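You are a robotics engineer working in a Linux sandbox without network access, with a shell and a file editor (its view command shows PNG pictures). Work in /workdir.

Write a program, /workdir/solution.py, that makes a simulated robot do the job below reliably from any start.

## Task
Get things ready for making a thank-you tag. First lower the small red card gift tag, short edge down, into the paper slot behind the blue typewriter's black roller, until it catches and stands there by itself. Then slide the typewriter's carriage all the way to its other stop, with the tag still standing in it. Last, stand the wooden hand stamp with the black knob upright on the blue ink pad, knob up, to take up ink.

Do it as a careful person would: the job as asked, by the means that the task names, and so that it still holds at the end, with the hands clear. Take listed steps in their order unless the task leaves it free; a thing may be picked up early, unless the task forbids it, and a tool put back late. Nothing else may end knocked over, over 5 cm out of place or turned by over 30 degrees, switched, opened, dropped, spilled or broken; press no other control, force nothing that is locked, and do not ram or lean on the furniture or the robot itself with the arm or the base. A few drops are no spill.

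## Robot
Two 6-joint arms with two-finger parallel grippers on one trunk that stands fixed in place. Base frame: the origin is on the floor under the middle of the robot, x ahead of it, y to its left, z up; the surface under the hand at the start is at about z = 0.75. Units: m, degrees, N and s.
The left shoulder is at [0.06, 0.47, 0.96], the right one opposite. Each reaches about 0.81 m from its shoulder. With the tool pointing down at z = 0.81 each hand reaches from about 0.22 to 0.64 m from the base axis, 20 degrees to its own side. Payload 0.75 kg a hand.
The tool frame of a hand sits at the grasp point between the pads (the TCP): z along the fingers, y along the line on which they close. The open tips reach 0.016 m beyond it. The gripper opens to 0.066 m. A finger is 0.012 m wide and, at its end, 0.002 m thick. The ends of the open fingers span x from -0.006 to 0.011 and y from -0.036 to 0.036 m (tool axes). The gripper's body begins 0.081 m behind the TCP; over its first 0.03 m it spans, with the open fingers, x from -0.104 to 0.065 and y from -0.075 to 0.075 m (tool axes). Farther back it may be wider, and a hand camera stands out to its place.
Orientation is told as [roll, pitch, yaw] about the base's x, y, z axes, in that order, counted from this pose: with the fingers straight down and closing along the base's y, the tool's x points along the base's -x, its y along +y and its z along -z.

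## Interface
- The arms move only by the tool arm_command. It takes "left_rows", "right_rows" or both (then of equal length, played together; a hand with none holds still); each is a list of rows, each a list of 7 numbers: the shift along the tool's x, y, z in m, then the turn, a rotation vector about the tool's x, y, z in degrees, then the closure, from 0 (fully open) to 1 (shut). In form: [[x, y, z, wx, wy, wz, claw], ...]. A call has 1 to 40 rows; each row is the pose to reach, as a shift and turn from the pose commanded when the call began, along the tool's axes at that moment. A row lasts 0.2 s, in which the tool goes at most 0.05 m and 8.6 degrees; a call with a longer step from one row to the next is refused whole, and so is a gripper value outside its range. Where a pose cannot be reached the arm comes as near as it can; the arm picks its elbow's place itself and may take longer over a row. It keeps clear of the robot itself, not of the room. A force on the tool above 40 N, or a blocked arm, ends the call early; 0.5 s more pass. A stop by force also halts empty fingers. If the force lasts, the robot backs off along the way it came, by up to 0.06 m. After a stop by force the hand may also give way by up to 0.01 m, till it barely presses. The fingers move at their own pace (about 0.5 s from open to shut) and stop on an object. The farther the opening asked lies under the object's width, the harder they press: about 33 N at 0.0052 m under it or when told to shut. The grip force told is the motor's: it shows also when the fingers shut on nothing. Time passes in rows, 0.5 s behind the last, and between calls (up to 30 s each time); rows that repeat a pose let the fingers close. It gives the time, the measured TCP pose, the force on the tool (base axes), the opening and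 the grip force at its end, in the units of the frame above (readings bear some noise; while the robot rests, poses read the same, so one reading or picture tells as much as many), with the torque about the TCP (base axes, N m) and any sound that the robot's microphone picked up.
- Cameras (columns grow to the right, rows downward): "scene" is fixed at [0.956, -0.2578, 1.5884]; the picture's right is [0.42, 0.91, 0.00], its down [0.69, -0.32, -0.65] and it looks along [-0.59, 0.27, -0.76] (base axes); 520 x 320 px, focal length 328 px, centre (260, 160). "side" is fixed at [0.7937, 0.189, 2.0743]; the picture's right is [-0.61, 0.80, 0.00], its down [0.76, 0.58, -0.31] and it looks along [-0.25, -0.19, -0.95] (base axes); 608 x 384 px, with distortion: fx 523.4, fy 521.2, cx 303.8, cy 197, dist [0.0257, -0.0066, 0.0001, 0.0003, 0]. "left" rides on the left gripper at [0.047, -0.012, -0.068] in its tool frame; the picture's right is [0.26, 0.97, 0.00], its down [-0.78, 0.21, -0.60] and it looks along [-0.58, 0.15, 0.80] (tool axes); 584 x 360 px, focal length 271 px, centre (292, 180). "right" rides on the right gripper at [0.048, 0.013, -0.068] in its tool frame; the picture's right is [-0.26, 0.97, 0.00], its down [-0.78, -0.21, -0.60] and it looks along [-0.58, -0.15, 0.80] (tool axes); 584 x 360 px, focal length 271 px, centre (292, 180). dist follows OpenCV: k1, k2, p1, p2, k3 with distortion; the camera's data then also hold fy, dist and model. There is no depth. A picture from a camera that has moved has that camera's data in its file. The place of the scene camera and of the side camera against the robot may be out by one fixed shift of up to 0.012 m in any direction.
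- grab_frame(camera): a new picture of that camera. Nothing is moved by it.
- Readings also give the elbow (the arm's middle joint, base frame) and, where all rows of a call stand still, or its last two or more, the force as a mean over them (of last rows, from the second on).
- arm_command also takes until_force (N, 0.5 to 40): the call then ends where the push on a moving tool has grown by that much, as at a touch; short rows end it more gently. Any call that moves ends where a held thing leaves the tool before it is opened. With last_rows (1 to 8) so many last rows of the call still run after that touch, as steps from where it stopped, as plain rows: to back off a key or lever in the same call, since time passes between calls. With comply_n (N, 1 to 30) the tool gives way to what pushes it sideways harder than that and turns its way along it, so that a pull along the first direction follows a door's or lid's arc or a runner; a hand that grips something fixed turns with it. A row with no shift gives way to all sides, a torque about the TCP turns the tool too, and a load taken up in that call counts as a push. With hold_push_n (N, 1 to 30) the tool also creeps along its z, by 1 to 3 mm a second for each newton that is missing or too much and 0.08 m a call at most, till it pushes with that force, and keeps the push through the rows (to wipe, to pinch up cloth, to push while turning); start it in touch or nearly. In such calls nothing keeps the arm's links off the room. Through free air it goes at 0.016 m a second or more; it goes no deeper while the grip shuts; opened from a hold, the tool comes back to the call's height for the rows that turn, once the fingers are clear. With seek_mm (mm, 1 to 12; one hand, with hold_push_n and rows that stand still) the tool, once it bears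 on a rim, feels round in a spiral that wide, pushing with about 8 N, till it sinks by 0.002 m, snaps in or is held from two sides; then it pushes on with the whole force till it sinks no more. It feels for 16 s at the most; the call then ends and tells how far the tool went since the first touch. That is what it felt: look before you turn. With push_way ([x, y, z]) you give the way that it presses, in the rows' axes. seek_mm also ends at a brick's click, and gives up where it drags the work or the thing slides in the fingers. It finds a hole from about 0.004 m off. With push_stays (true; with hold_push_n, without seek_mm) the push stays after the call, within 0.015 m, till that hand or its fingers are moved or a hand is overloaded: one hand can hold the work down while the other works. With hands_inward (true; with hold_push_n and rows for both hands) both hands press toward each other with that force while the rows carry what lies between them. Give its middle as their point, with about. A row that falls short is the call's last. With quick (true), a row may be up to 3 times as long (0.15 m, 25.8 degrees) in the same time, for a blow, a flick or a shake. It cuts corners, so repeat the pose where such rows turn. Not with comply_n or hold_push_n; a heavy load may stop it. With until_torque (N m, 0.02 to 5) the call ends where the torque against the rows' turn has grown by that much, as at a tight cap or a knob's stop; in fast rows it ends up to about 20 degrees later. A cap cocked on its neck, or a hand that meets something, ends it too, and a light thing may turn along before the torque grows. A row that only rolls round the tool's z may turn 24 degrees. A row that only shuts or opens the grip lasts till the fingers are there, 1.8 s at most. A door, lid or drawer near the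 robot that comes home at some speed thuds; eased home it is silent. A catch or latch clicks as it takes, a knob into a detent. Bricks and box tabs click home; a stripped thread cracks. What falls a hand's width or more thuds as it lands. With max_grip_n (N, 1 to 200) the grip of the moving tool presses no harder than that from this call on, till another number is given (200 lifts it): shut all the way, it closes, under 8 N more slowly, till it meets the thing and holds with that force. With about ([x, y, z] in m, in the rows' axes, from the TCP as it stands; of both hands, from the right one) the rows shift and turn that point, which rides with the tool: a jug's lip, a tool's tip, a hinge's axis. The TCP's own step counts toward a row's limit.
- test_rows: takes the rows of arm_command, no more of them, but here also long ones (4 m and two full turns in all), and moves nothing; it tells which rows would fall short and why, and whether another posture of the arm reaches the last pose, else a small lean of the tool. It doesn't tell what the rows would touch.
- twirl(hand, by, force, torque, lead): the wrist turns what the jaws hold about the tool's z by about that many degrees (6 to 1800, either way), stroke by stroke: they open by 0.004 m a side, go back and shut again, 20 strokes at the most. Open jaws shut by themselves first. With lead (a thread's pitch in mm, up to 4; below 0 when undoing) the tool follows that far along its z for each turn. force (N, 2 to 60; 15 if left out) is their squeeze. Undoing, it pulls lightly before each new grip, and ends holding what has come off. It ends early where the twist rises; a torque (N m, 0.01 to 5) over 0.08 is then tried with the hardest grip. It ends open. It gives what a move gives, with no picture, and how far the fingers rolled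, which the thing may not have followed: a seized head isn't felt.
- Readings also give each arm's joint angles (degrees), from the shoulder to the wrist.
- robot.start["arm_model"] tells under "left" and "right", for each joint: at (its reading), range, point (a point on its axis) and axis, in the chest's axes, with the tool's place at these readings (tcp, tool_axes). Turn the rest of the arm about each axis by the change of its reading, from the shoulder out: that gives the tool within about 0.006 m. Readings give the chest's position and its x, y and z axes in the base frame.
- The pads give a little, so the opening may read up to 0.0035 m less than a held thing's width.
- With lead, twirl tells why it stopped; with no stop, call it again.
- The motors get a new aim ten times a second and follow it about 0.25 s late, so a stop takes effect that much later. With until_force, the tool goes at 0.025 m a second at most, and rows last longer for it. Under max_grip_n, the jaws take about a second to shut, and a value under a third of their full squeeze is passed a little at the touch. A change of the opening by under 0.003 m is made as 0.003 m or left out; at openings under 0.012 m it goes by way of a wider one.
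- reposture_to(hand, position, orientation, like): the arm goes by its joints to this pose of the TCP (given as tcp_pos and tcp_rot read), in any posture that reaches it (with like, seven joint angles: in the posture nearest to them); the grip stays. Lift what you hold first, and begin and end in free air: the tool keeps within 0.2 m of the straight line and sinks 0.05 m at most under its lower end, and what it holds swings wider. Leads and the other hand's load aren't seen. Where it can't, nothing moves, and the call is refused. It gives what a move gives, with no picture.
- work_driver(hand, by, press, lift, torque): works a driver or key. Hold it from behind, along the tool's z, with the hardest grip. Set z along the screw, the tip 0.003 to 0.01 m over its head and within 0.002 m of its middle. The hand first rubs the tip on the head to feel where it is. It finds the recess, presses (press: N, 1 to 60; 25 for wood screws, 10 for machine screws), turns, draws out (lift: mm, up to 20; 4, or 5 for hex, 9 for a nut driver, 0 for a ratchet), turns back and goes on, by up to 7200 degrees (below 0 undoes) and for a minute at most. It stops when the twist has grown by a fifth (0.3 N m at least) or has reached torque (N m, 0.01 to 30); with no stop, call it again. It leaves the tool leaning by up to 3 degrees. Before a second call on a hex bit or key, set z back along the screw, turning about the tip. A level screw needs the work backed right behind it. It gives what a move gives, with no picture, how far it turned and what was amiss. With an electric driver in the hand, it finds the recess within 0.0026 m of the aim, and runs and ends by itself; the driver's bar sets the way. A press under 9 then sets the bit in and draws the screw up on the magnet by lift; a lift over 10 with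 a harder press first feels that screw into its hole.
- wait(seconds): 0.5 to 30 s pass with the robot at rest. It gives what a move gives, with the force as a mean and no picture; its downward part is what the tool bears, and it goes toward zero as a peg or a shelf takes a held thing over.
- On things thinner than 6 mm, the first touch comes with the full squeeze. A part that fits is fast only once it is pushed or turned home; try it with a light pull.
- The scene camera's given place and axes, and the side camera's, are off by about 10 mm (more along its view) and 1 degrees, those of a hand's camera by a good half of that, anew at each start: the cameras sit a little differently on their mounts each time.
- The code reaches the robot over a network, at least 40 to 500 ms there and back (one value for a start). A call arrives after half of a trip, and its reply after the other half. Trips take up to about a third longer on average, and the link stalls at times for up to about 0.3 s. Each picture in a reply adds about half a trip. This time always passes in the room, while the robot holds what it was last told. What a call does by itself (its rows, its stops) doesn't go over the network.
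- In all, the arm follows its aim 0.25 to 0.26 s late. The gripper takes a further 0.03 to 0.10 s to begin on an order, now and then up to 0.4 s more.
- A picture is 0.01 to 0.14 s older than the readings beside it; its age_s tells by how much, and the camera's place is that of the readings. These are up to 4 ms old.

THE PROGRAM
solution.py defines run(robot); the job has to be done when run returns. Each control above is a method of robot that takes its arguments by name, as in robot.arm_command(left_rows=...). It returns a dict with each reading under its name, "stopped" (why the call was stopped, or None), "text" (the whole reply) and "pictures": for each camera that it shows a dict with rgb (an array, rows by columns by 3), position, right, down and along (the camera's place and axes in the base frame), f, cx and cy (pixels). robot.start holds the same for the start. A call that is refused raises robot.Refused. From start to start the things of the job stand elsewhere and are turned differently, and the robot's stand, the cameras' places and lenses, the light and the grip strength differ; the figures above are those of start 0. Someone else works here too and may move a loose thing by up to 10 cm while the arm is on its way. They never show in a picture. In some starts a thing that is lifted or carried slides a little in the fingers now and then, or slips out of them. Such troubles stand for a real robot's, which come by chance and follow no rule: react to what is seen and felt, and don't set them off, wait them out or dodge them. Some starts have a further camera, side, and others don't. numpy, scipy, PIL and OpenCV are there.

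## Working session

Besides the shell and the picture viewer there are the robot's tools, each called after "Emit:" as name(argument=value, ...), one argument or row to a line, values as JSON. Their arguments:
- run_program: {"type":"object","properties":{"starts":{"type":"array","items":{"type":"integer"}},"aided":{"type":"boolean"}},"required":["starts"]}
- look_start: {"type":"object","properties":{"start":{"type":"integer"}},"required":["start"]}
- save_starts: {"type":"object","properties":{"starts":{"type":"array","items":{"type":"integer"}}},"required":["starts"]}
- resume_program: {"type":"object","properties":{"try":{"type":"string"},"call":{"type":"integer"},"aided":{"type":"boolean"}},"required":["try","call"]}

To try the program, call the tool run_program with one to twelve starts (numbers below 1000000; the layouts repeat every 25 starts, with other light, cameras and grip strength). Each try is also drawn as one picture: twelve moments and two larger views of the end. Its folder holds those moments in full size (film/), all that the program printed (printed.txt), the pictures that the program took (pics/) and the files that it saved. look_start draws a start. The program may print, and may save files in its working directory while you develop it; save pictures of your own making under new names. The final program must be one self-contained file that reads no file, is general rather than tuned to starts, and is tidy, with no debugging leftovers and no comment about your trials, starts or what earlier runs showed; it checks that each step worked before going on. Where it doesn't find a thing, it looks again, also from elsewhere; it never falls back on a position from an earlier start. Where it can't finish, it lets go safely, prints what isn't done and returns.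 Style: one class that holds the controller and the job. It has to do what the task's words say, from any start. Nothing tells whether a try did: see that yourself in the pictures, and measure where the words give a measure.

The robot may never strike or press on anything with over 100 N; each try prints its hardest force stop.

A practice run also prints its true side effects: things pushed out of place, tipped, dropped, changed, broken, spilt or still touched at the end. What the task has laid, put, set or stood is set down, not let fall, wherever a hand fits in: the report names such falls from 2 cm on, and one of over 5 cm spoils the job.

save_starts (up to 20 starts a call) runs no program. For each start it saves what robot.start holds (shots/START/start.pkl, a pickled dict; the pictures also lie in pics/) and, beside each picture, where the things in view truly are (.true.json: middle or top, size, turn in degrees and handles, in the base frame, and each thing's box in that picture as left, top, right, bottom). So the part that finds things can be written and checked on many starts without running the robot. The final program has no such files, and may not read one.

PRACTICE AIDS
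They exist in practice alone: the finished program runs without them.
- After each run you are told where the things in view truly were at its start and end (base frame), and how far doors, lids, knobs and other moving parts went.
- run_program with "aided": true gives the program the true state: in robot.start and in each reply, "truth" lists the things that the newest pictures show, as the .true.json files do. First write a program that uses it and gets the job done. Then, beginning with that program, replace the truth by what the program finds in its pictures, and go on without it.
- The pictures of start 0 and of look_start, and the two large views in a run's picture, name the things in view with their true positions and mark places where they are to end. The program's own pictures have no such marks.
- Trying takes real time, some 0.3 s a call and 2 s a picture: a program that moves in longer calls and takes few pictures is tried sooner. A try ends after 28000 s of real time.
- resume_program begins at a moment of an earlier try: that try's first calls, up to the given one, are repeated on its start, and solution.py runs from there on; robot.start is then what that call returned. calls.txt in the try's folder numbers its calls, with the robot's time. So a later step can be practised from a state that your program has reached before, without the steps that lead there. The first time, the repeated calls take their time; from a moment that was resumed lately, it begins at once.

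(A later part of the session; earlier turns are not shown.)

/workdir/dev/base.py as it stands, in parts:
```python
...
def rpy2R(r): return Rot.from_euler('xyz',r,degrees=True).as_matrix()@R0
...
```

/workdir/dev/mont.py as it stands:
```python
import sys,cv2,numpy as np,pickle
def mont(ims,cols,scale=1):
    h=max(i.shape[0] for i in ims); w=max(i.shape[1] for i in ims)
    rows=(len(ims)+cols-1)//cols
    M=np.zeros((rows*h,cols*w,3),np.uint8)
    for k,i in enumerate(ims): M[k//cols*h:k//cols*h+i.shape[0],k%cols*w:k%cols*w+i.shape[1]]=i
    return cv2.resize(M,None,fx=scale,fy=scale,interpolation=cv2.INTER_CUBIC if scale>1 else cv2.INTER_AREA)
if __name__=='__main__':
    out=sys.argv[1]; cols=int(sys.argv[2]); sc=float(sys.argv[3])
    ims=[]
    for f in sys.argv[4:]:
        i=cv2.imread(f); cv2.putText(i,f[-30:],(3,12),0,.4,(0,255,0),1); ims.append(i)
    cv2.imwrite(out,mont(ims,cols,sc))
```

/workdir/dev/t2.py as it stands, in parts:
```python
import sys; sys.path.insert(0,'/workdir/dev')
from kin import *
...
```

Emit:
run_program(
  starts=[0,8,24],
  aided=true,
)

```text
start 0: the program ran to its end; ended at 43 s after 47 calls; force stops 0; side effects: typewriter carriage was not taken as far as it goes; picture: runs/006_start0/film.png
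truly, at the start (base frame, m): gift tag middle [0.58, -0.33, 0.819], turned -90.0 degrees; typewriter paper slot top [0.536, -0.05, 0.833], turned -90.0 degrees; typewriter carriage middle [0.519, -0.048, 0.846], slid to 0.0 (shut 0.0, open 0.09); thanks stamp middle [0.274, 0.17, 0.784], turned 156.0 degrees; blue ink pad middle [0.665, 0.217, 0.757], turned 18.0 degrees; digit 1 key middle [0.378, 0.062, 0.819], slid to -0.0 (shut 0.0, open 0.009); digit 2 key middle [0.378, 0.04, 0.819], slid to -0.0 (shut 0.0, open 0.009); letter q key middle [0.357, 0.051, 0.81], slid to -0.0 (shut 0.0, open 0.009); letter w key middle [0.357, 0.029, 0.81], slid to -0.0 (shut 0.0, open 0.009); digit 3 key middle [0.378, 0.017, 0.819], slid to -0.0 (shut 0.0, open 0.009); letter a key middle [0.336, 0.04, 0.801], slid to -0.0 (shut 0.0, open 0.009); letter e key middle [0.357, 0.006, 0.81], slid to -0.0 (shut 0.0, open 0.009); letter s key middle [0.336, 0.017, 0.801], slid to -0.0 (shut 0.0, open 0.009); digit 4 key middle [0.378, -0.005, 0.819], slid to -0.0 (shut 0.0, open 0.009); digit 8 key middle [0.378, -0.095, 0.819], slid to -0.0 (shut 0.0, open 0.009); digit 7 key middle [0.378, -0.073, 0.819], slid to -0.0 (shut 0.0, open 0.009)
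truly, at the end (base frame, m): gift tag middle [0.58, -0.33, 0.819], turned -90.0 degrees; typewriter paper slot top [0.536, -0.05, 0.833], turned -90.0 degrees; typewriter carriage middle [0.519, -0.048, 0.846], slid to 0.0 (shut 0.0, open 0.09); thanks stamp middle [0.274, 0.17, 0.784], turned 156.0 degrees; blue ink pad middle [0.665, 0.217, 0.757], turned 18.0 degrees; gum arabic pot middle [0.58, -0.33, 0.784], turned -90.0 degrees; digit 1 key middle [0.378, 0.062, 0.819], slid to -0.0 (shut 0.0, open 0.009); digit 2 key middle [0.378, 0.04, 0.819], slid to -0.0 (shut 0.0, open 0.009); letter q key middle [0.357, 0.051, 0.81], slid to -0.0 (shut 0.0, open 0.009); digit 0 key middle [0.378, -0.14, 0.819], slid to -0.0 (shut 0.0, open 0.009); digit 3 key middle [0.378, 0.017, 0.819], slid to -0.0 (shut 0.0, open 0.009); letter p key middle [0.357, -0.151, 0.81], slid to -0.0 (shut 0.0, open 0.009); letter w key middle [0.357, 0.029, 0.81], slid to -0.0 (shut 0.0, open 0.009); digit 9 key middle [0.378, -0.118, 0.819], slid to -0.0 (shut 0.0, open 0.009); letter a key middle [0.336, 0.04, 0.801], slid to -0.0 (shut 0.0, open 0.009); letter o key middle [0.357, -0.129, 0.81], slid to -0.0 (shut 0.0, open 0.009)
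truly, parts that move: typewriter carriage slides from 0 (shut) to 90 (open) mm: 0 at the start, 0 to 0 on the way, 0 at the end; digit 1 key slides from 0 (shut) to 9 (open) mm: -0 at the start, -0 to -0 on the way, -0 at the end; digit 2 key slides from 0 (shut) to 9 (open) mm: -0 at the start, -0 to -0 on the way, -0 at the end; letter q key slides from 0 (shut) to 9 (open) mm: -0 at the start, -0 to -0 on the way, -0 at the end; letter w key slides from 0 (shut) to 9 (open) mm: -0 at the start, -0 to -0 on the way, -0 at the end; digit 3 key slides from 0 (shut) to 9 (open) mm: -0 at the start, -0 to -0 on the way, -0 at the end; letter a key slides from 0 (shut) to 9 (open) mm: -0 at the start, -0 to -0 on the way, -0 at the end; letter e key slides from 0 (shut) to 9 (open) mm: -0 at the start, -0 to -0 on the way, -0 at the end

start 8: the program ran to its end; ended at 53 s after 47 calls; force stops 0; side effects: typewriter carriage was not taken as far as it goes; picture: runs/006_start8/film.png
truly, at the start (base frame, m): gift tag middle [0.53, -0.33, 0.819], turned -90.0 degrees; typewriter paper slot top [0.486, -0.05, 0.833], turned -90.0 degrees; typewriter carriage middle [0.469, -0.048, 0.846], slid to 0.0 (shut 0.0, open 0.09); thanks stamp middle [0.333, 0.181, 0.784], turned -110.0 degrees; blue ink pad middle [0.519, 0.255, 0.757], turned -25.0 degrees; digit 6 key middle [0.328, -0.05, 0.819], slid to -0.0 (shut 0.0, open 0.009); digit 7 key middle [0.328, -0.073, 0.819], slid to -0.0 (shut 0.0, open 0.009); digit 5 key middle [0.328, -0.028, 0.819], slid to -0.0 (shut 0.0, open 0.009); digit 8 key middle [0.328, -0.095, 0.819], slid to -0.0 (shut 0.0, open 0.009); digit 4 key middle [0.328, -0.005, 0.819], slid to -0.0 (shut 0.0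, open 0.009); digit 9 key middle [0.328, -0.118, 0.819], slid to -0.0 (shut 0.0, open 0.009); letter y key middle [0.307, -0.061, 0.81], slid to -0.0 (shut 0.0, open 0.009); letter t key middle [0.307, -0.039, 0.81], slid to -0.0 (shut 0.0, open 0.009); letter u key middle [0.307, -0.084, 0.81], slid to -0.0 (shut 0.0, open 0.009); letter r key middle [0.307, -0.016, 0.81], slid to -0.0 (shut 0.0, open 0.009); letter i key middle [0.307, -0.106, 0.81], slid to -0.0 (shut 0.0, open 0.009)
truly, at the end (base frame, m): gift tag middle [0.53, -0.33, 0.819], turned -90.0 degrees; typewriter paper slot top [0.486, -0.05, 0.833], turned -90.0 degrees; typewriter carriage middle [0.469, -0.048, 0.846], slid to 0.0 (shut 0.0, open 0.09); thanks stamp middle [0.333, 0.181, 0.784], turned -110.0 degrees; blue ink pad middle [0.519, 0.255, 0.757], turned -25.0 degrees; gum arabic pot middle [0.53, -0.33, 0.784], turned -90.0 degrees; digit 1 key middle [0.328, 0.062, 0.819], slid to -0.0 (shut 0.0, open 0.009); digit 2 key middle [0.328, 0.04, 0.819], slid to -0.0 (shut 0.0, open 0.009); letter q key middle [0.307, 0.051, 0.81], slid to -0.0 (shut 0.0, open 0.009); digit 0 key middle [0.328, -0.14, 0.819], slid to -0.0 (shut 0.0, open 0.009); digit 3 key middle [0.328, 0.017, 0.819], slid to -0.0 (shut 0.0, open 0.009); letter w key middle [0.307, 0.029, 0.81], slid to -0.0 (shut 0.0, open 0.009); letter p key middle [0.307, -0.151, 0.81], slid to -0.0 (shut 0.0, open 0.009); digit 9 key middle [0.328, -0.118, 0.819], slid to -0.0 (shut 0.0, open 0.009); letter o key middle [0.307, -0.129, 0.81], slid to -0.0 (shut 0.0, open 0.009); digit 4 key middle [0.328, -0.005, 0.819], slid to -0.0 (shut 0.0, open 0.009)
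truly, parts that move: typewriter carriage slides from 0 (shut) to 90 (open) mm: 0 at the start, 0 to 0 on the way, 0 at the end; digit 6 key slides from 0 (shut) to 9 (open) mm: -0 at the start, -0 to -0 on the way, -0 at the end; digit 7 key slides from 0 (shut) to 9 (open) mm: -0 at the start, -0 to -0 on the way, -0 at the end; digit 5 key slides from 0 (shut) to 9 (open) mm: -0 at the start, -0 to -0 on the way, -0 at the end; digit 8 key slides from 0 (shut) to 9 (open) mm: -0 at the start, -0 to -0 on the way, -0 at the end; digit 4 key slides from 0 (shut) to 9 (open) mm: -0 at the start, -0 to -0 on the way, -0 at the end; digit 9 key slides from 0 (shut) to 9 (open) mm: -0 at the start, -0 to -0 on the way, -0 at the end; letter y key slides from 0 (shut) to 9 (open) mm: -0 at the start, -0 to -0 on the way, -0 at the end

start 24: the program ran to its end; ended at 46 s after 47 calls; force stops 0; side effects: typewriter carriage was not taken as far as it goes; picture: runs/006_start24/film.png
truly, at the start (base frame, m): gift tag middle [0.53, -0.38, 0.819], turned -90.0 degrees; typewriter paper slot top [0.486, -0.1, 0.833], turned -90.0 degrees; typewriter carriage middle [0.469, -0.098, 0.846], slid to 0.0 (shut 0.0, open 0.09); thanks stamp middle [0.415, 0.215, 0.784], turned 56.0 degrees; blue ink pad middle [0.626, 0.177, 0.757], turned 120.0 degrees; digit 7 key middle [0.328, -0.122, 0.819], slid to -0.0 (shut 0.0, open 0.009); digit 8 key middle [0.328, -0.145, 0.819], slid to -0.0 (shut 0.0, open 0.009); digit 6 key middle [0.328, -0.1, 0.819], slid to -0.0 (shut 0.0, open 0.009); digit 9 key middle [0.328, -0.167, 0.819], slid to -0.0 (shut 0.0, open 0.009); digit 5 key middle [0.328, -0.077, 0.819], slid to -0.0 (shut 0.0, open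 0.009); digit 0 key middle [0.328, -0.19, 0.819], slid to -0.0 (shut 0.0, open 0.009); letter u key middle [0.307, -0.134, 0.81], slid to -0.0 (shut 0.0, open 0.009); letter y key middle [0.307, -0.111, 0.81], slid to -0.0 (shut 0.0, open 0.009); digit 4 key middle [0.328, -0.055, 0.819], slid to -0.0 (shut 0.0, open 0.009); letter i key middle [0.307, -0.156, 0.81], slid to -0.0 (shut 0.0, open 0.009); letter t key middle [0.307, -0.089, 0.81], slid to -0.0 (shut 0.0, open 0.009)
truly, at the end (base frame, m): gift tag middle [0.53, -0.38, 0.819], turned -90.0 degrees; typewriter paper slot top [0.486, -0.1, 0.833], turned -90.0 degrees; typewriter carriage middle [0.469, -0.098, 0.846], slid to 0.0 (shut 0.0, open 0.09); thanks stamp middle [0.415, 0.215, 0.784], turned 56.0 degrees; blue ink pad middle [0.626, 0.177, 0.757], turned 120.0 degrees; gum arabic pot middle [0.53, -0.38, 0.784], turned -90.0 degrees; digit 1 key middle [0.328, 0.013, 0.819], slid to -0.0 (shut 0.0, open 0.009); digit 2 key middle [0.328, -0.01, 0.819], slid to -0.0 (shut 0.0, open 0.009); letter q key middle [0.307, 0.001, 0.81], slid to -0.0 (shut 0.0, open 0.009); digit 0 key middle [0.328, -0.19, 0.819], slid to -0.0 (shut 0.0, open 0.009); letter p key middle [0.307, -0.201, 0.81], slid to -0.0 (shut 0.0, open 0.009); digit 3 key middle [0.328, -0.032, 0.819], slid to -0.0 (shut 0.0, open 0.009); digit 9 key middle [0.328, -0.167, 0.819], slid to -0.0 (shut 0.0, open 0.009); letter w key middle [0.307, -0.021, 0.81], slid to -0.0 (shut 0.0, open 0.009); letter o key middle [0.307, -0.179, 0.81], slid to -0.0 (shut 0.0, open 0.009); letter a key middle [0.286, -0.01, 0.801], slid to -0.0 (shut 0.0, open 0.009)
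truly, parts that move: typewriter carriage slides from 0 (shut) to 90 (open) mm: 0 at the start, 0 to 0 on the way, 0 at the end; digit 7 key slides from 0 (shut) to 9 (open) mm: -0 at the start, -0 to -0 on the way, -0 at the end; digit 8 key slides from 0 (shut) to 9 (open) mm: -0 at the start, -0 to -0 on the way, -0 at the end; digit 6 key slides from 0 (shut) to 9 (open) mm: -0 at the start, -0 to -0 on the way, -0 at the end; digit 9 key slides from 0 (shut) to 9 (open) mm: -0 at the start, -0 to -0 on the way, -0 at the end; digit 5 key slides from 0 (shut) to 9 (open) mm: -0 at the start, -0 to -0 on the way, -0 at the end; digit 0 key slides from 0 (shut) to 9 (open) mm: -0 at the start, -0 to -0 on the way, -0 at the end; letter u key slides from 0 (shut) to 9 (open) mm: -0 at the start, -0 to -0 on the way, -0 at the end
```

```bash
cd /workdir; cat > dev/ld.py <<'E'
import sys; sys.path.insert(0,'/workdir/dev')
from kin import *
import cv2
from mont import mont
def load(run): return pickle.load(open(f'/workdir/runs/{run}/data.pkl','rb'))
def bgr(p): return np.ascontiguousarray(p['rgb'][...,::-1])
def lab(i,t): i=i.copy(); cv2.putText(i,str(t),(3,14),0,.5,(0,255,0),1); return i
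E
python3 -c "
import sys; sys.path.insert(0,'dev')
from ld import *
D=load('006_start24')
cv2.imwrite('view/a.png',mont([lab(bgr(p['pic']),i) for i,p in enumerate(D['pics']) if i>=8],3,1.1))
D=load('006_start8')
cv2.imwrite('view/b.png',mont([lab(bgr(D['pics'][i]['pic']),i) for i in(1,3,5,7)],2,1.3))
"
```

```text
(no output)
```

View /workdir/view/a.png

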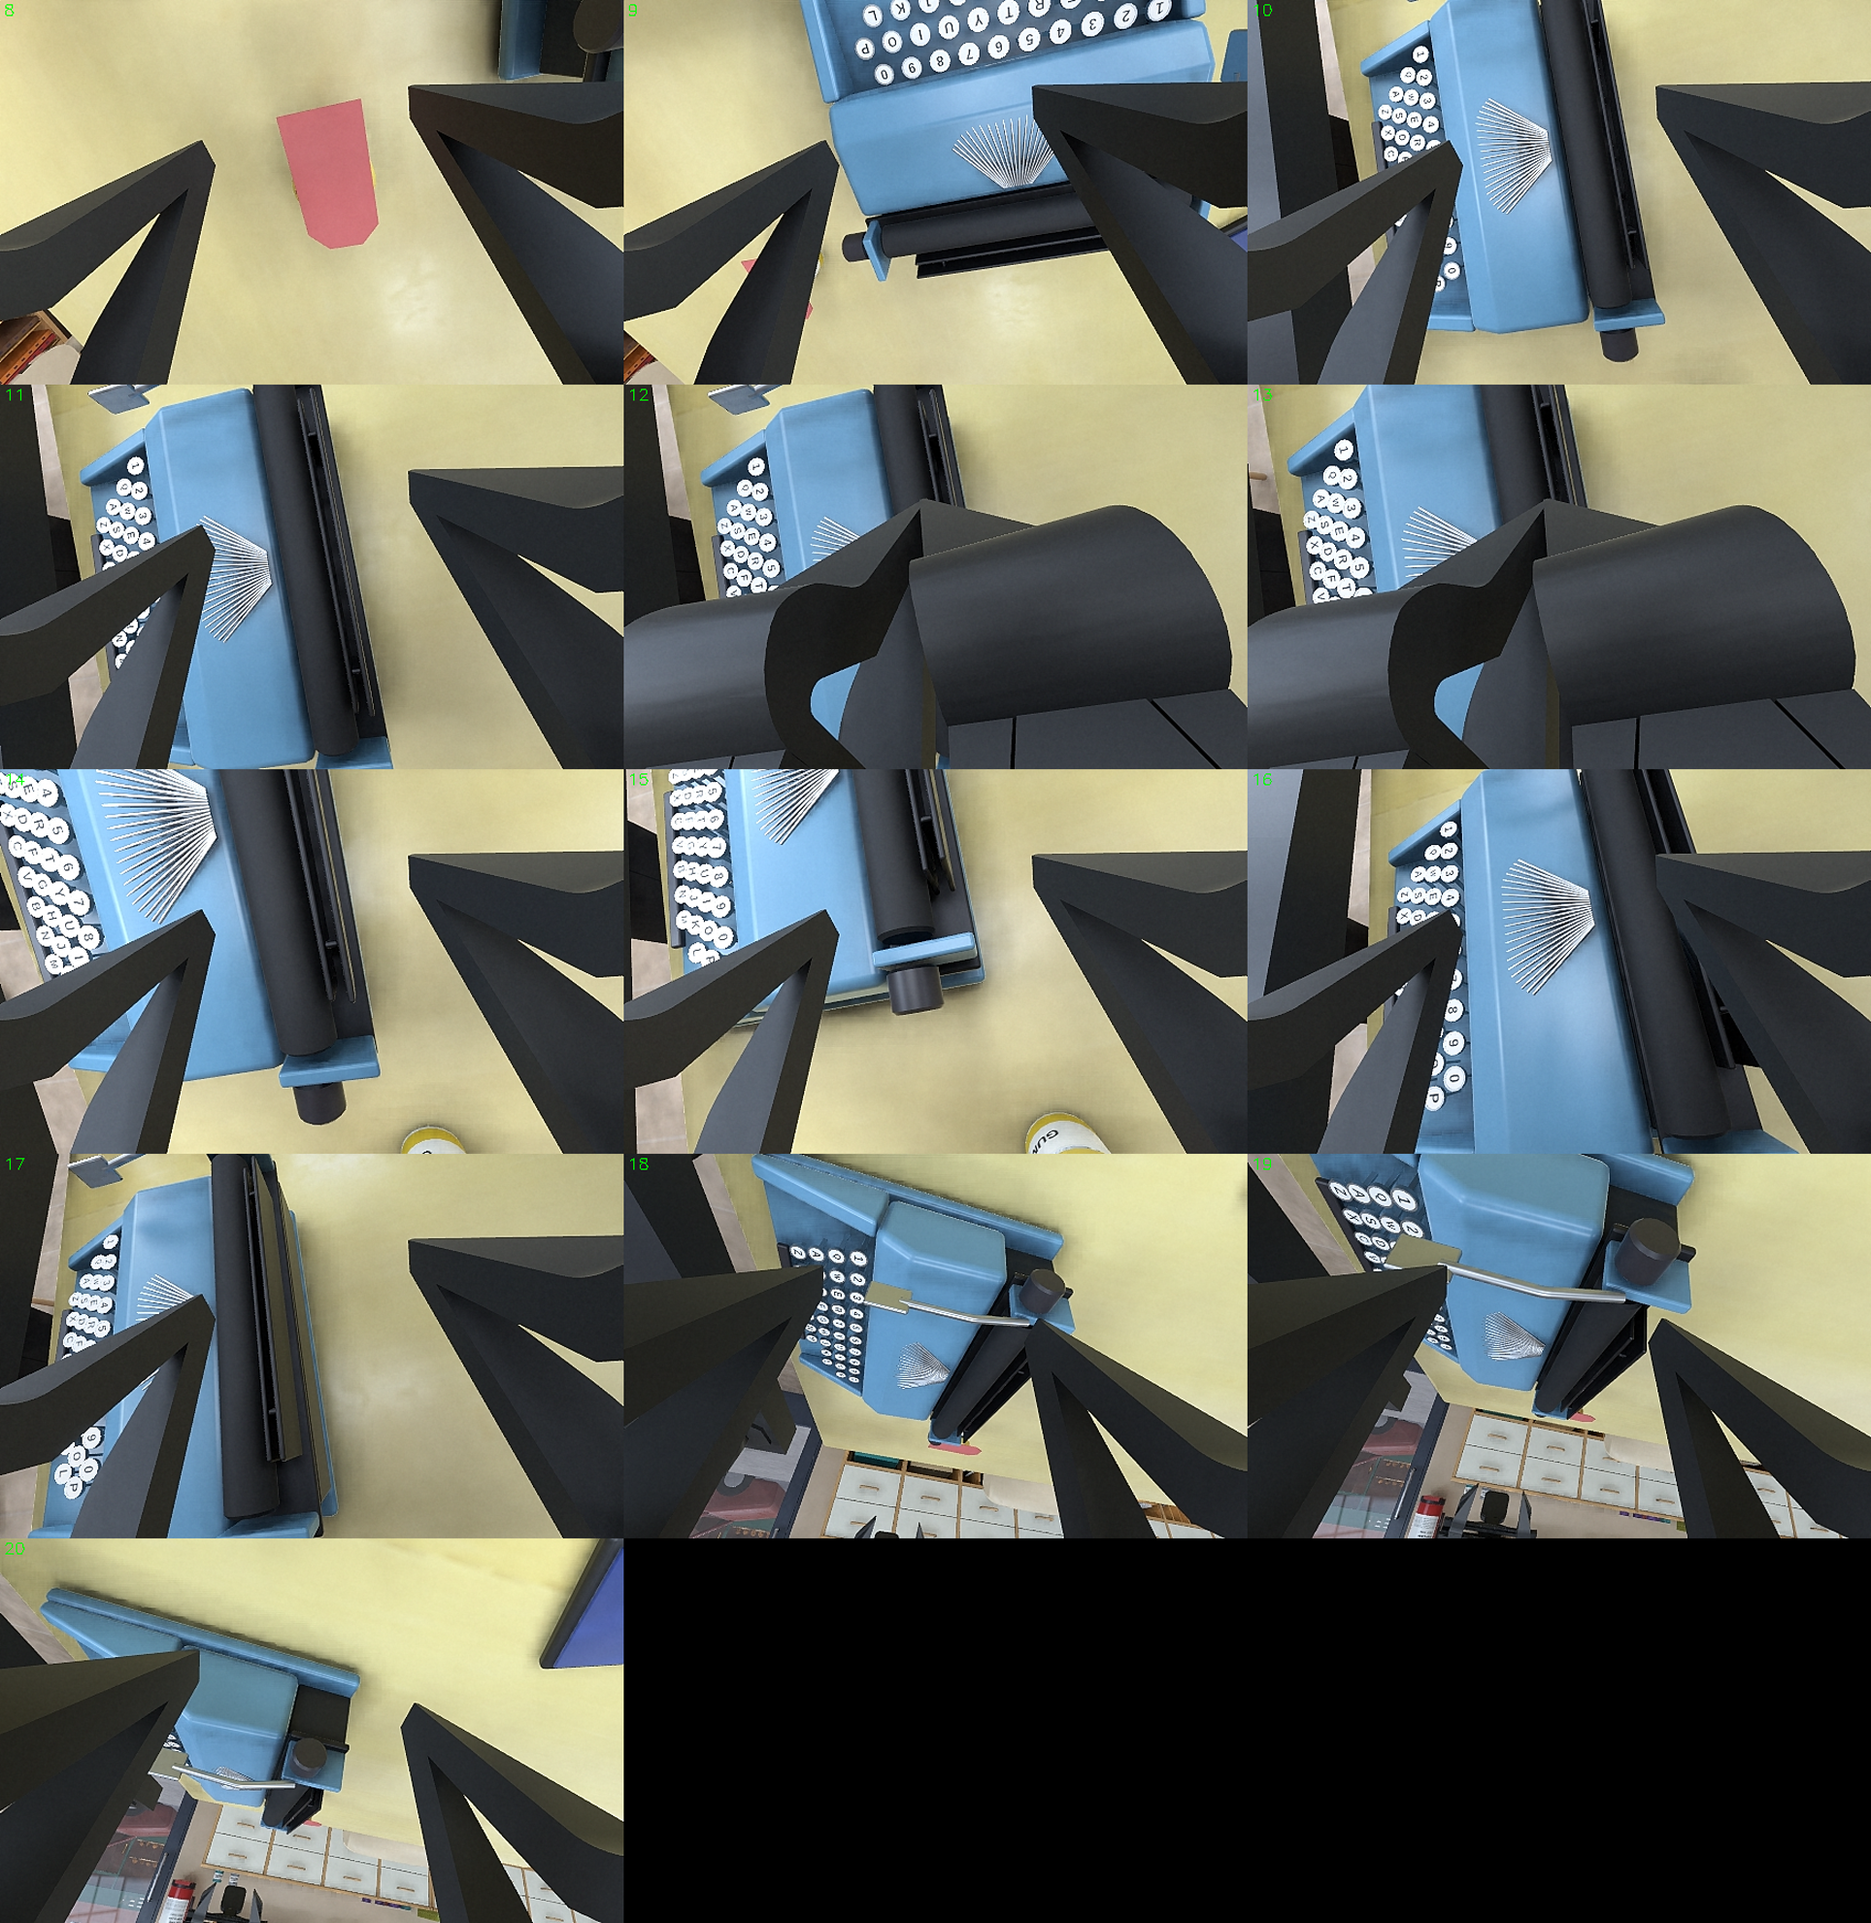

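View /workdir/view/b.png

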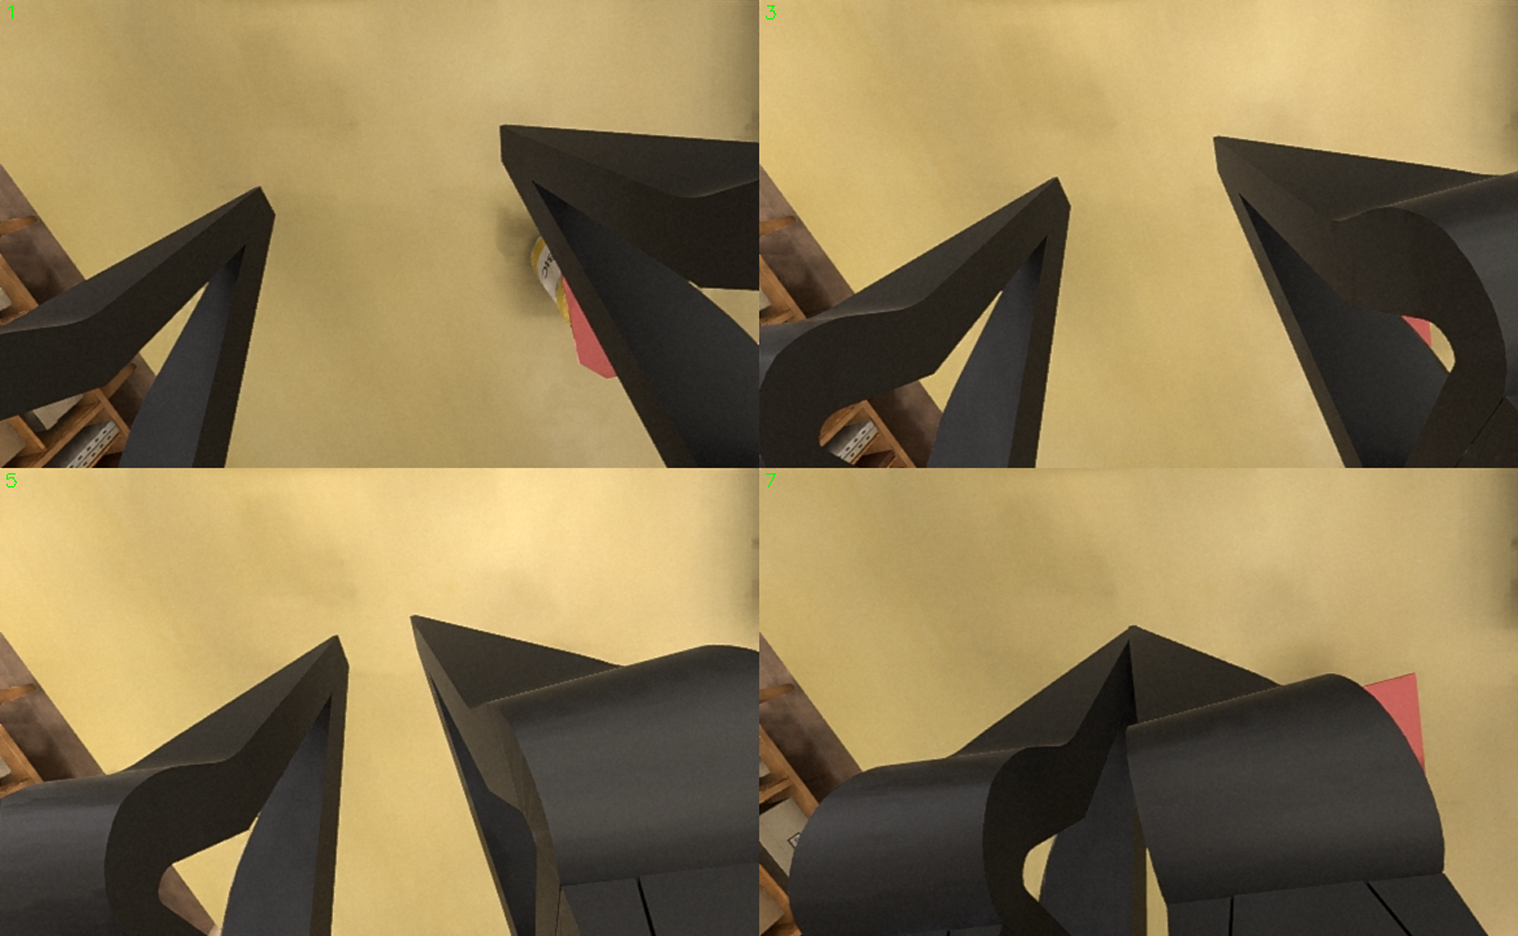

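```bash
cd /workdir; cat > dev/vis.py <<'E'
from types import SimpleNamespace

import cv2
import numpy as np
from scipy.ndimage import map_coordinates
from scipy.spatial import ConvexHull
from scipy.spatial.transform import Rotation

TABLE, DARK, BLUE, WHITE, RED, NAVY, WOOD, OTHER = range(8)


# ---------------------------------------------------------------- geometry

def unit(v):
    v = np.asarray(v, float)
    return v / np.linalg.norm(v, axis=-1, keepdims=True)


def pose(position=(0, 0, 0), turn=(0, 0, 0)):
    """A 4 x 4 pose from a position and a rotation vector (radians) or matrix."""
    turn = np.asarray(turn, float)
    result = np.eye(4)
    result[:3, :3] = turn if turn.ndim == 2 else cv2.Rodrigues(turn)[0]
    result[:3, 3] = position
    return result


def inverse(frame):
    return pose(-frame[:3, :3].T @ frame[:3, 3], frame[:3, :3].T)


def apply(frame, points):
    return np.asarray(points, float) @ frame[:3, :3].T + frame[:3, 3]


def box(x, y, z, bevel=0.0):
    """The corners of a box over three ranges, with its edges bevelled."""
    low, high = np.sort([x, y, z], axis=1).T
    signs = np.array([[a, b, c] for a in (-1, 1) for b in (-1, 1) for c in (-1, 1)])
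    inner = (low + high) / 2 + signs * ((high - low) / 2 - bevel)
    return np.vstack([inner + signs * bevel * axis for axis in np.eye(3)]) if bevel else inner


def turned(axis, centre, profile, sides=16):
    """Points of a round body about a frame axis, from (place along it, radius) pairs."""
    angles = np.arange(sides) * 2 * np.pi / sides
    return np.vstack([np.insert(np.c_[np.cos(angles), np.sin(angles)] * radius + centre, axis, along, axis=1)
                      for along, radius in profile])


def shape(parts):
    """A model made of convex parts, each given as (points, colour)."""
    points, edges, normals, planes, starts, edge_part = [], [], [], [], [], []
    for number, (corners, _) in enumerate(parts):
        hull = ConvexHull(corners)
        first = sum(map(len, points))
        for face, (triangle, beside) in enumerate(zip(hull.simplices, hull.neighbors)):
            for k, other in enumerate(beside):
                pair = hull.equations[[face, other], :3]
                if other > face and pair[0] @ pair[1] < 0.9999:
                    edges.append(first + np.delete(triangle, k))
                    normals.append(pair)
                    edge_part.append(number)
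        starts.append(sum(map(len, planes)))
        planes.append(np.unique(hull.equations.round(6), axis=0))
        points.append(corners)
    return SimpleNamespace(points=np.vstack(points), edges=np.array(edges), normals=np.array(normals),
                           edge_part=np.array(edge_part), planes=np.vstack(planes), starts=np.array(starts),
                           colours=np.array([colour for _, colour in parts]))


def cast(model, origin, rays):
    """How far along each ray the model is hit, and the colour there."""
    slope = (rays @ model.planes[:, :3].T).astype(np.float32)
    slope[slope == 0] = 1e-12
    reach = -(model.planes[:, :3] @ origin + model.planes[:, 3]).astype(np.float32) / slope
    enter = np.maximum.reduceat(np.where(slope < 0, reach, -np.inf), model.starts, axis=1)
    leave = np.minimum.reduceat(np.where(slope > 0, reach, np.inf), model.starts, axis=1)
    depth = np.where((enter < leave) & (leave > 0), enter, np.inf)
    return depth.min(axis=1), model.colours[depth.argmin(axis=1)]


# ---------------------------------------------------------------- pictures

def ramp(value, low, high):
    return np.clip((value - low) / (high - low), 0, 1)


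def colour_maps(rgb):
    """For each colour of the models, how well each pixel fits it (0 to 1)."""
    r, g, b = cv2.GaussianBlur(rgb.astype(np.float32), (0, 0), 0.7).transpose(2, 0, 1)
    top = np.maximum(np.maximum(r, g), b)
    scale = top + 25
    light = np.clip(np.percentile(top, 85), 130, 255)
    maps = np.zeros((8,) + top.shape, np.float32)
    maps[RED] = ramp((r - g - 0.9 * np.abs(g - b)) / scale, 0.10, 0.22) * ramp(top, 50, 90)
    maps[NAVY] = ramp((b - g - 1.2 * np.abs(g - r)) / scale, 0.04, 0.16)
    maps[BLUE] = ramp((np.minimum(g, b + 10) - r) / scale, 0.05, 0.15) * (1 - maps[NAVY])
    warm = ramp((r - b) / scale, 0.08, 0.2) * ramp(top / light, 0.25, 0.4) * (1 - maps[RED])
    maps[WOOD] = warm * ramp((r - g) / (np.abs(r - b) + 10), 0.27, 0.45)
    maps[WHITE] = ramp(np.minimum(np.minimum(r, g), b) / light, 0.6, 0.8) * (1 - maps[BLUE]) * (1 - warm)
    maps[TABLE] = np.maximum(warm - maps[WOOD], ramp(np.minimum(r, g), 235, 250) * ramp(g - b, 2, 10))
    maps[DARK] = (1 - ramp(top / light, 0.3, 0.55)) * (1 - maps[[BLUE, NAVY, RED, WOOD, TABLE]].max(axis=0))
    return maps


def make_view(picture):
    """A picture without lens distortion, with its colour maps and its camera's stated pose."""
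    rgb, f, centre = np.asarray(picture["rgb"]), picture["f"], (picture["cx"] - 0.5, picture["cy"] - 0.5)
    if picture.get("dist") is not None:
        lens = np.array([[f, 0, centre[0]], [0, picture.get("fy", f), centre[1]], [0, 0, 1]])
        plain = np.array([[f, 0, centre[0]], [0, f, centre[1]], [0, 0, 1]])
        rgb = cv2.undistort(rgb, lens, np.asarray(picture["dist"], float), None, plain)
    axes = Rotation.from_matrix(np.column_stack([picture[k] for k in ("right", "down", "along")])).as_matrix()
    return SimpleNamespace(rgb=rgb.astype(np.float32), maps=colour_maps(rgb), f=f, centre=np.array(centre),
                           size=np.array(rgb.shape[1::-1]), stated=pose(picture["position"], axes))


def project(view, points):
    """Pixels of points given in the camera's frame."""
    return points[..., :2] / np.maximum(points[..., 2:], 1e-3) * view.f + view.centre


def rays_at(view, pixels):
    return np.c_[(pixels - view.centre) / view.f, np.ones(len(pixels))]


def in_picture(view, pixels, margin=2):
    return ((pixels > margin) & (pixels < view.size - 1 - margin)).all(axis=-1)


def see(view, scene, pixels):
    """Depth and colour at these pixels of a scene: a list of (model, pose in the camera's frame)."""
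    rays = rays_at(view, pixels)
    depth, colour = np.full(len(rays), np.inf), np.full(len(rays), TABLE)
    for model, frame in scene:
        hit, tint = cast(model, inverse(frame)[:3, 3], rays @ frame[:3, :3])
        colour = np.where(hit < depth, tint, colour)
        depth = np.minimum(hit, depth)
    return depth, colour


def outline(view, model, frame, scene, spacing=5.0):
    """Points on those borders of a model that show as a change of colour."""
    eye = inverse(frame)[:3, 3]
    ends = model.points[model.edges]
    facing = np.einsum("efk,ek->ef", model.normals, eye - ends[:, 0]) > 0
    chosen = np.flatnonzero(facing[:, 0] != facing[:, 1])
    seen = apply(frame, ends[chosen])
    length = np.linalg.norm(seen[:, 0] - seen[:, 1], axis=1) * view.f / np.maximum(seen[:, :, 2].mean(axis=1), 0.03)
    total = np.cumsum(length)
    marks = np.arange(spacing / 2, total[-1], spacing)
    index = np.searchsorted(total, marks)
    edge, share = chosen[index], ((total[index] - marks) / length[index])[:, None]
    points = ends[edge, 0] * share + ends[edge, 1] * (1 - share)
    seen = apply(frame, points)
    pixels = project(view, seen)
    along = project(view, apply(frame, points + 1e-4 * unit(ends[edge, 1] - ends[edge, 0]))) - pixels
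    out = unit(along[:, ::-1] * [1, -1] + 1e-12)
    outward = project(view, apply(frame, points + 1e-4 * model.normals[edge].sum(axis=1))) - pixels
    out *= np.where((out * outward).sum(axis=1) < 0, -1, 1)[:, None]
    keep = np.flatnonzero(in_picture(view, pixels, 4) & (seen[:, 2] > 0.02))
    inside = model.colours[model.edge_part[edge]]
    probes = pixels[keep] + np.array([-0.3, -2, 0.8, 2.5])[:, None, None] * out[keep]
    depth, colour = (a.reshape(4, -1) for a in see(view, scene, probes.reshape(-1, 2)))
    good = ((colour[:2] == inside[keep]).all(axis=0) & (colour[2] == colour[3]) & (colour[2] != inside[keep])
            & (colour != OTHER).all(axis=0) & (depth[2] > seen[keep, 2] - 0.004))
    keep = keep[good]
    return SimpleNamespace(points=points[keep], pixels=pixels[keep], out=out[keep], inside=inside[keep],
                           outside=colour[2][good], edge=edge[keep], share=share[keep])


def contrast(view, line, pixels):
    """How much more the pixels (any number for each outline point) look like its inside than its outside."""
    x, y = np.moveaxis(np.clip(np.rint(pixels), 0, view.size - 1).astype(int), -1, 0)
    return view.maps[line.inside, y, x] - view.maps[line.outside, y, x]


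def find_edges(view, line, reach):
    """For each outline point: how far outward the picture's border lies (pixels), and how clear it is."""
    steps = np.arange(-reach - 3, reach + 4)
    pixels = line.pixels + steps[:, None, None] * line.out
    profile = contrast(view, line, pixels)
    count = 2 * reach + 1
    drop = sum(profile[3 - k:3 - k + count] - profile[3 + k:3 + k + count] for k in (1, 2, 3)) / 6
    drop *= in_picture(view, pixels[3:-3])
    best = (drop - 0.15 * np.abs(steps[3:-3, None]) / reach).argmax(axis=0)
    clear = drop[best, np.arange(len(best))]
    near = np.arange(-2.5, 2.6, 0.5)
    pixels = line.pixels + (best - reach + near[:, None])[..., None] * line.out
    tint = np.stack([map_coordinates(view.rgb[..., c], [pixels[..., 1], pixels[..., 0]], order=1, mode="nearest")
                     for c in range(3)], axis=-1)
    slope = np.maximum((np.diff(tint, axis=0) * (tint[-1] - tint[0])).sum(axis=-1), 0) ** 2 + 1e-6
    return best - reach + (slope * (near[:-1, None] + 0.25)).sum(axis=0) / slope.sum(axis=0), clear
E
cat > dev/mdl.py <<'E'
from ld import *
from vis import *
import vis
COL=np.array([[90,200,220],[30,30,30],[200,150,90],[255,255,255],[80,80,230],[130,40,40],[80,140,220],[255,0,255]],np.uint8)
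def classimg(v):
    m=v.maps[:7]; return np.clip(np.tensordot(m,COL[:7].astype(float),(0,0))+np.maximum(0,1-m.sum(0))[...,None]*np.array([0,140,0]),0,255).astype(np.uint8)
def draw(v,lines,sc=2,g=0.7):
    im=(255*(v.rgb[...,::-1]/255)**g).astype(np.uint8); im=cv2.resize(im,None,fx=sc,fy=sc,interpolation=cv2.INTER_CUBIC)
    for l in lines:
        px=l if isinstance(l,np.ndarray) else l.pixels
        for p in px: cv2.circle(im,tuple(int(round(a*8)) for a in (p+.5)*sc-.5),8,(0,0,255),-1,cv2.LINE_AA,3)
    return im
def toolpose(rd,h): return pose(rd[h+'_tcp_pos'],rpy2R(rd[h+'_tcp_rot']))
def nominal(h):
    s=1 if h=='right' else -1
    al=unit([-0.5769,-0.1525*s,0.8024]); r=unit([-0.2556*s,0.9668,0]); d=unit(np.cross(al,r)); r=np.cross(d,al)
    return pose([0.0475,0.0127*s,-0.067],np.column_stack([r,d,al]))
E
python3 -c "
import sys; sys.path.insert(0,'dev')
from mdl import *
ims=[]
for r in('006_start0','006_start8','006_start24'):
    D=load(r)
    for i in(8,11,18): ims.append(classimg(make_view(D['pics'][i]['pic'])))
for s in (0,13,24):
    ims.append(classimg(make_view(pickle.load(open(f'shots/{s}/start.pkl','rb'))['pictures']['scene'])))
cv2.imwrite('view/a.png',mont(ims,3,0.85))
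"
```

```text
(no output)
```

View /workdir/view/a.png

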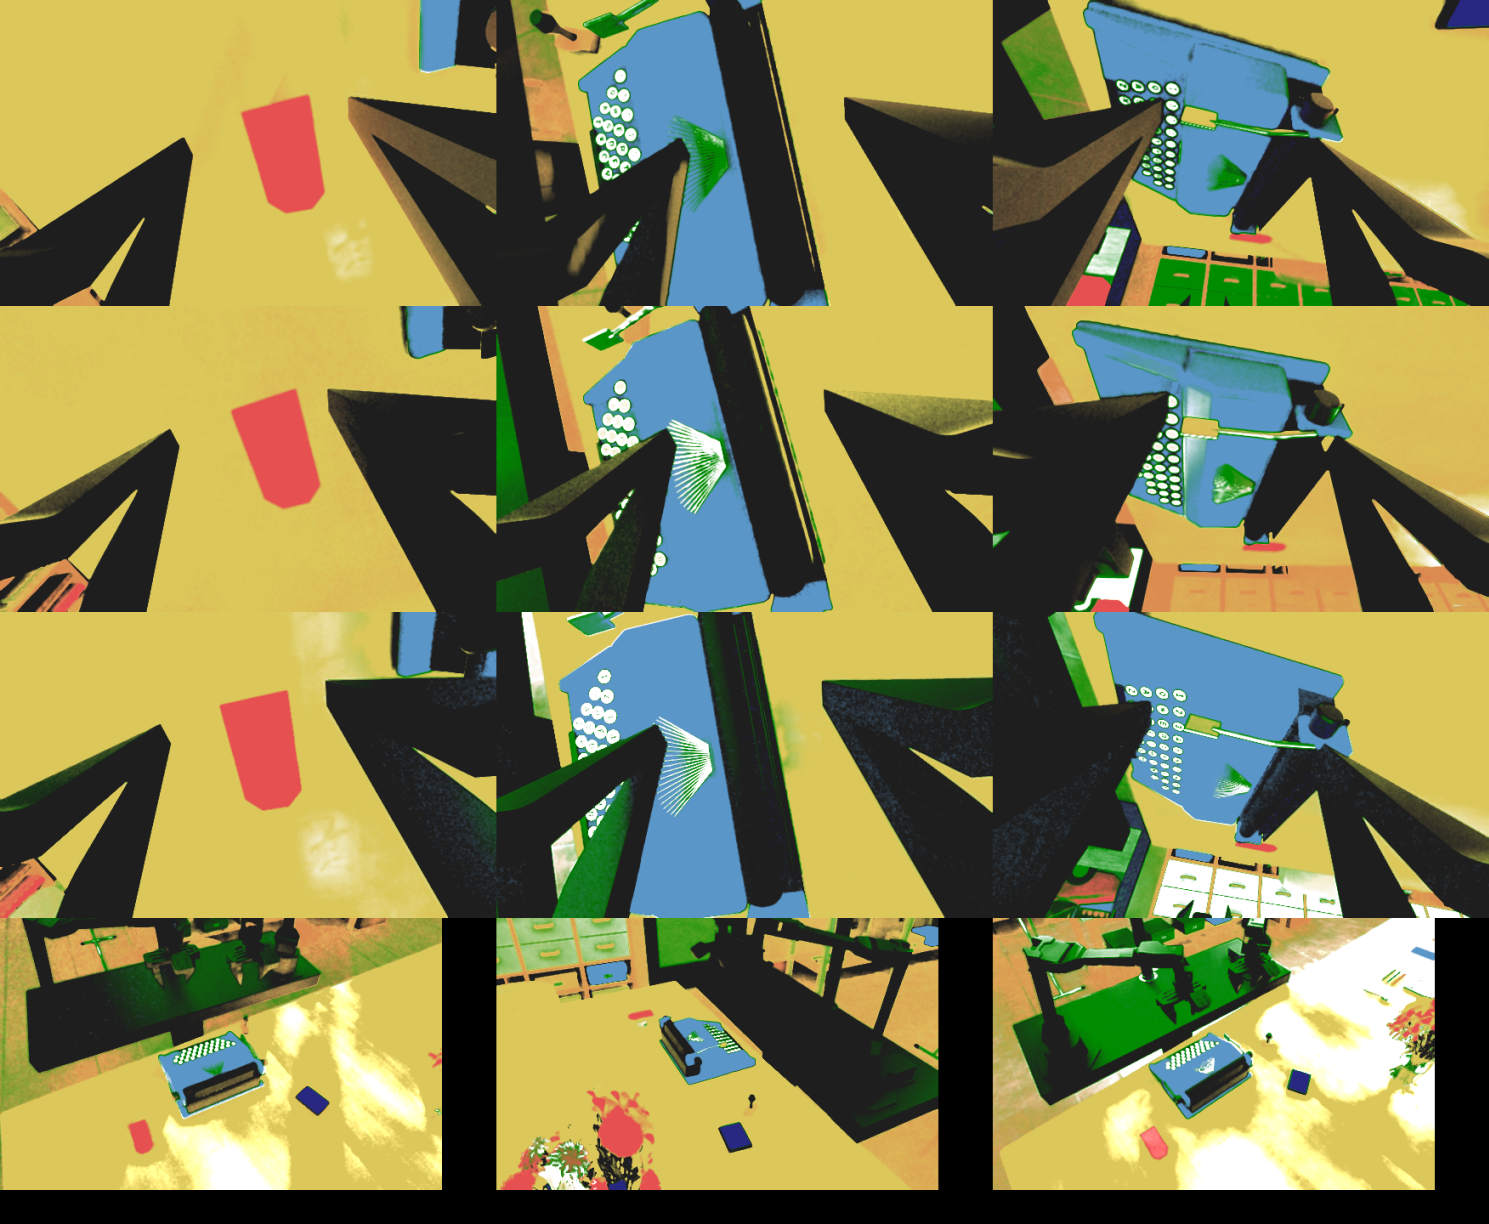

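```bash
cd /workdir; cat >> dev/mdl.py <<'E'
from scipy.optimize import least_squares
def shift_search(v,line,rad,step=2,d=2.5):
    g=np.arange(-rad,rad+1,step); S=np.stack(np.meshgrid(g,g),-1).reshape(-1,1,2)
    sc=(contrast(v,line,line.pixels-d*line.out+S)-contrast(v,line,line.pixels+d*line.out+S)).mean(1)
    return S[sc.argmax(),0],sc.max()/2
E
cat > dev/fitfing.py <<'E'
from mdl import *
np.set_printoptions(precision=2,suppress=True,linewidth=200)
names='xt yt xr yr xr2 xc zc rc y0 y1'.split()
th=np.array([6,2,17,22,12, 17,-52,14,2,30.])
def parts(th,w):
    xt,yt,xr,yr,xr2,xc,zc,rc,y0,y1=th/1000; out=[]
    for s in(1,-1):
        f=np.array([[a*xt,y,0.016] for a in(1,-1) for y in(0,yt)]+[[xr,0,-0.04],[-xr,0,-0.04],[xr2,yr,-0.04],[-xr2,yr,-0.04]])
        c=turned(1,(xc,zc),[(y0,rc),(y1,rc)],12)
        for p in(f,c): out.append(((p+[0,w/2,0])*[1,s,1],DARK))
    return out
obs=[];ncam=0
for r in('006_start0','006_start8','006_start24'):
    D=load(r)
    for h in('left','right'):
        for p in D['pics'][:8]:
            if p['cam']==h: obs.append((make_view(p['pic']),p['read'][h+'_width'],h,ncam))
        ncam+=1
C=np.zeros((ncam,6))
def fr(h,c): return inverse(pose(c[:3]/1000)@nominal(h)@pose(turn=np.radians(c[3:])))
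for v,w,h,k in obs:
    if w>0.06:
        m=shape(parts(th,w)); F=fr(h,C[k]); l=outline(v,m,F,[(m,F)],3); keep=l.points[:,2]>-0.005
        for a in vars(l): setattr(l,a,getattr(l,a)[keep])
        s,sc=shift_search(v,l,40); C[k,:3]=-nominal(h)[:3,:3]@np.r_[s/v.f*0.095,0]*1000; print(s,sc)
for reach in(25,20,12,8,5,3,3):
    L=[]
    for v,w,h,k in obs:
        m=shape(parts(th,w)); F=fr(h,C[k]); l=outline(v,m,F,[(m,F)],5); off,cl=find_edges(v,l,reach)
        g=(cl>0.4)&((l.points[:,2]>-0.025)|(np.abs(l.points[:,1])>w/2+0.003)&(l.pixels[:,1]<220)); L.append((m.edges[l.edge[g]],l.share[g],l.pixels[g]+off[g,None]*l.out[g],l.out[g]))
    def res(x):
        t=x[:len(th)]; c=x[len(th):].reshape(-1,6); R=[]
        for (v,w,h,k),(e,sh,tg,n) in zip(obs,L):
            P=np.vstack([p for p,_ in parts(t,w)]); P=P[e[:,0]]*sh+P[e[:,1]]*(1-sh)
            R.append(((project(v,apply(fr(h,c[k]),P))-tg)*n).sum(1))
        return np.r_[np.concatenate(R),(c/[4,4,4,.5,.5,.5]).ravel(),(t-th)*0.3]
    s=least_squares(res,np.r_[th,C.ravel()],loss='cauchy',f_scale=reach/4,max_nfev=15); th=s.x[:len(th)]; C=s.x[len(th):].reshape(-1,6)
    print(reach,dict(zip(names,th.round(2).tolist())),np.median(np.abs(s.fun)))
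print(C); pickle.dump((th,C),open('dev/fing.pkl','wb'))
ims=[]
for v,w,h,k in obs[12:16]+obs[16:17]+obs[19:20]:
    m=shape(parts(th,w)); F=fr(h,C[k]); ims.append(draw(v,[outline(v,m,F,[(m,F)],4)],1))
cv2.imwrite('view/a.png',mont(ims,3))
E
python3 dev/fitfing.py
```

```text
[-2  4] 0.67706096
[16  2] 0.45471734
[  6 -16] 0.4035895
[  0 -22] 0.46696982
[-12 -16] 0.3892157
[ -2 -38] 0.34543854
25 {'xt': 4.94, 'yt': 1.27, 'xr': 11.62, 'yr': 23.07, 'xr2': 18.32, 'xc': 24.17, 'zc': -61.46, 'rc': 15.59, 'y0': 69.33, 'y1': -145.12} 0.8669323428420295
20 {'xt': 5.33, 'yt': 0.41, 'xr': 10.21, 'yr': 22.93, 'xr2': 18.14, 'xc': 20.44, 'zc': -60.07, 'rc': 15.0, 'y0': 68.76, 'y1': -144.82} 0.5090349380930177
12 {'xt': 5.24, 'yt': 0.25, 'xr': 11.89, 'yr': 22.72, 'xr2': 18.1, 'xc': 23.26, 'zc': -62.68, 'rc': 14.19, 'y0': 69.43, 'y1': -144.37} 0.5537641787432075
8 {'xt': 5.21, 'yt': 0.22, 'xr': 13.02, 'yr': 22.96, 'xr2': 17.34, 'xc': 23.76, 'zc': -63.46, 'rc': 13.77, 'y0': 69.44, 'y1': -144.37} 0.5211994488149897
5 {'xt': 5.23, 'yt': 0.12, 'xr': 12.98, 'yr': 23.16, 'xr2': 17.15, 'xc': 23.73, 'zc': -63.45, 'rc': 13.77, 'y0': 69.42, 'y1': -144.37} 0.4476652258635474
3 {'xt': 5.24, 'yt': 0.01, 'xr': 13.26, 'yr': 23.23, 'xr2': 16.89, 'xc': 23.62, 'zc': -63.52, 'rc': 13.66, 'y0': 69.44, 'y1': -144.35} 0.38501839110711933
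3 {'xt': 5.23, 'yt': 0.01, 'xr': 13.24, 'yr': 23.22, 'xr2': 16.88, 'xc': 23.63, 'zc': -63.53, 'rc': 13.65, 'y0': 69.41, 'y1': -144.37} 0.3839322899705753
[[  1.97   1.19  -2.08  -0.25  -0.62  -0.46]
 [ -0.94  -6.48   1.04   0.78  -0.37   0.56]
 [ -6.54  -2.53   3.42  -0.19  -0.3   -0.31]
 [ -4.88  -1.68  -3.83   0.03   0.23   0.34]
 [ -5.29   2.91   4.43   0.07  -0.28  -0.19]
 [  2.02  -0.38   0.54   0.04 -17.54   0.01]]
```

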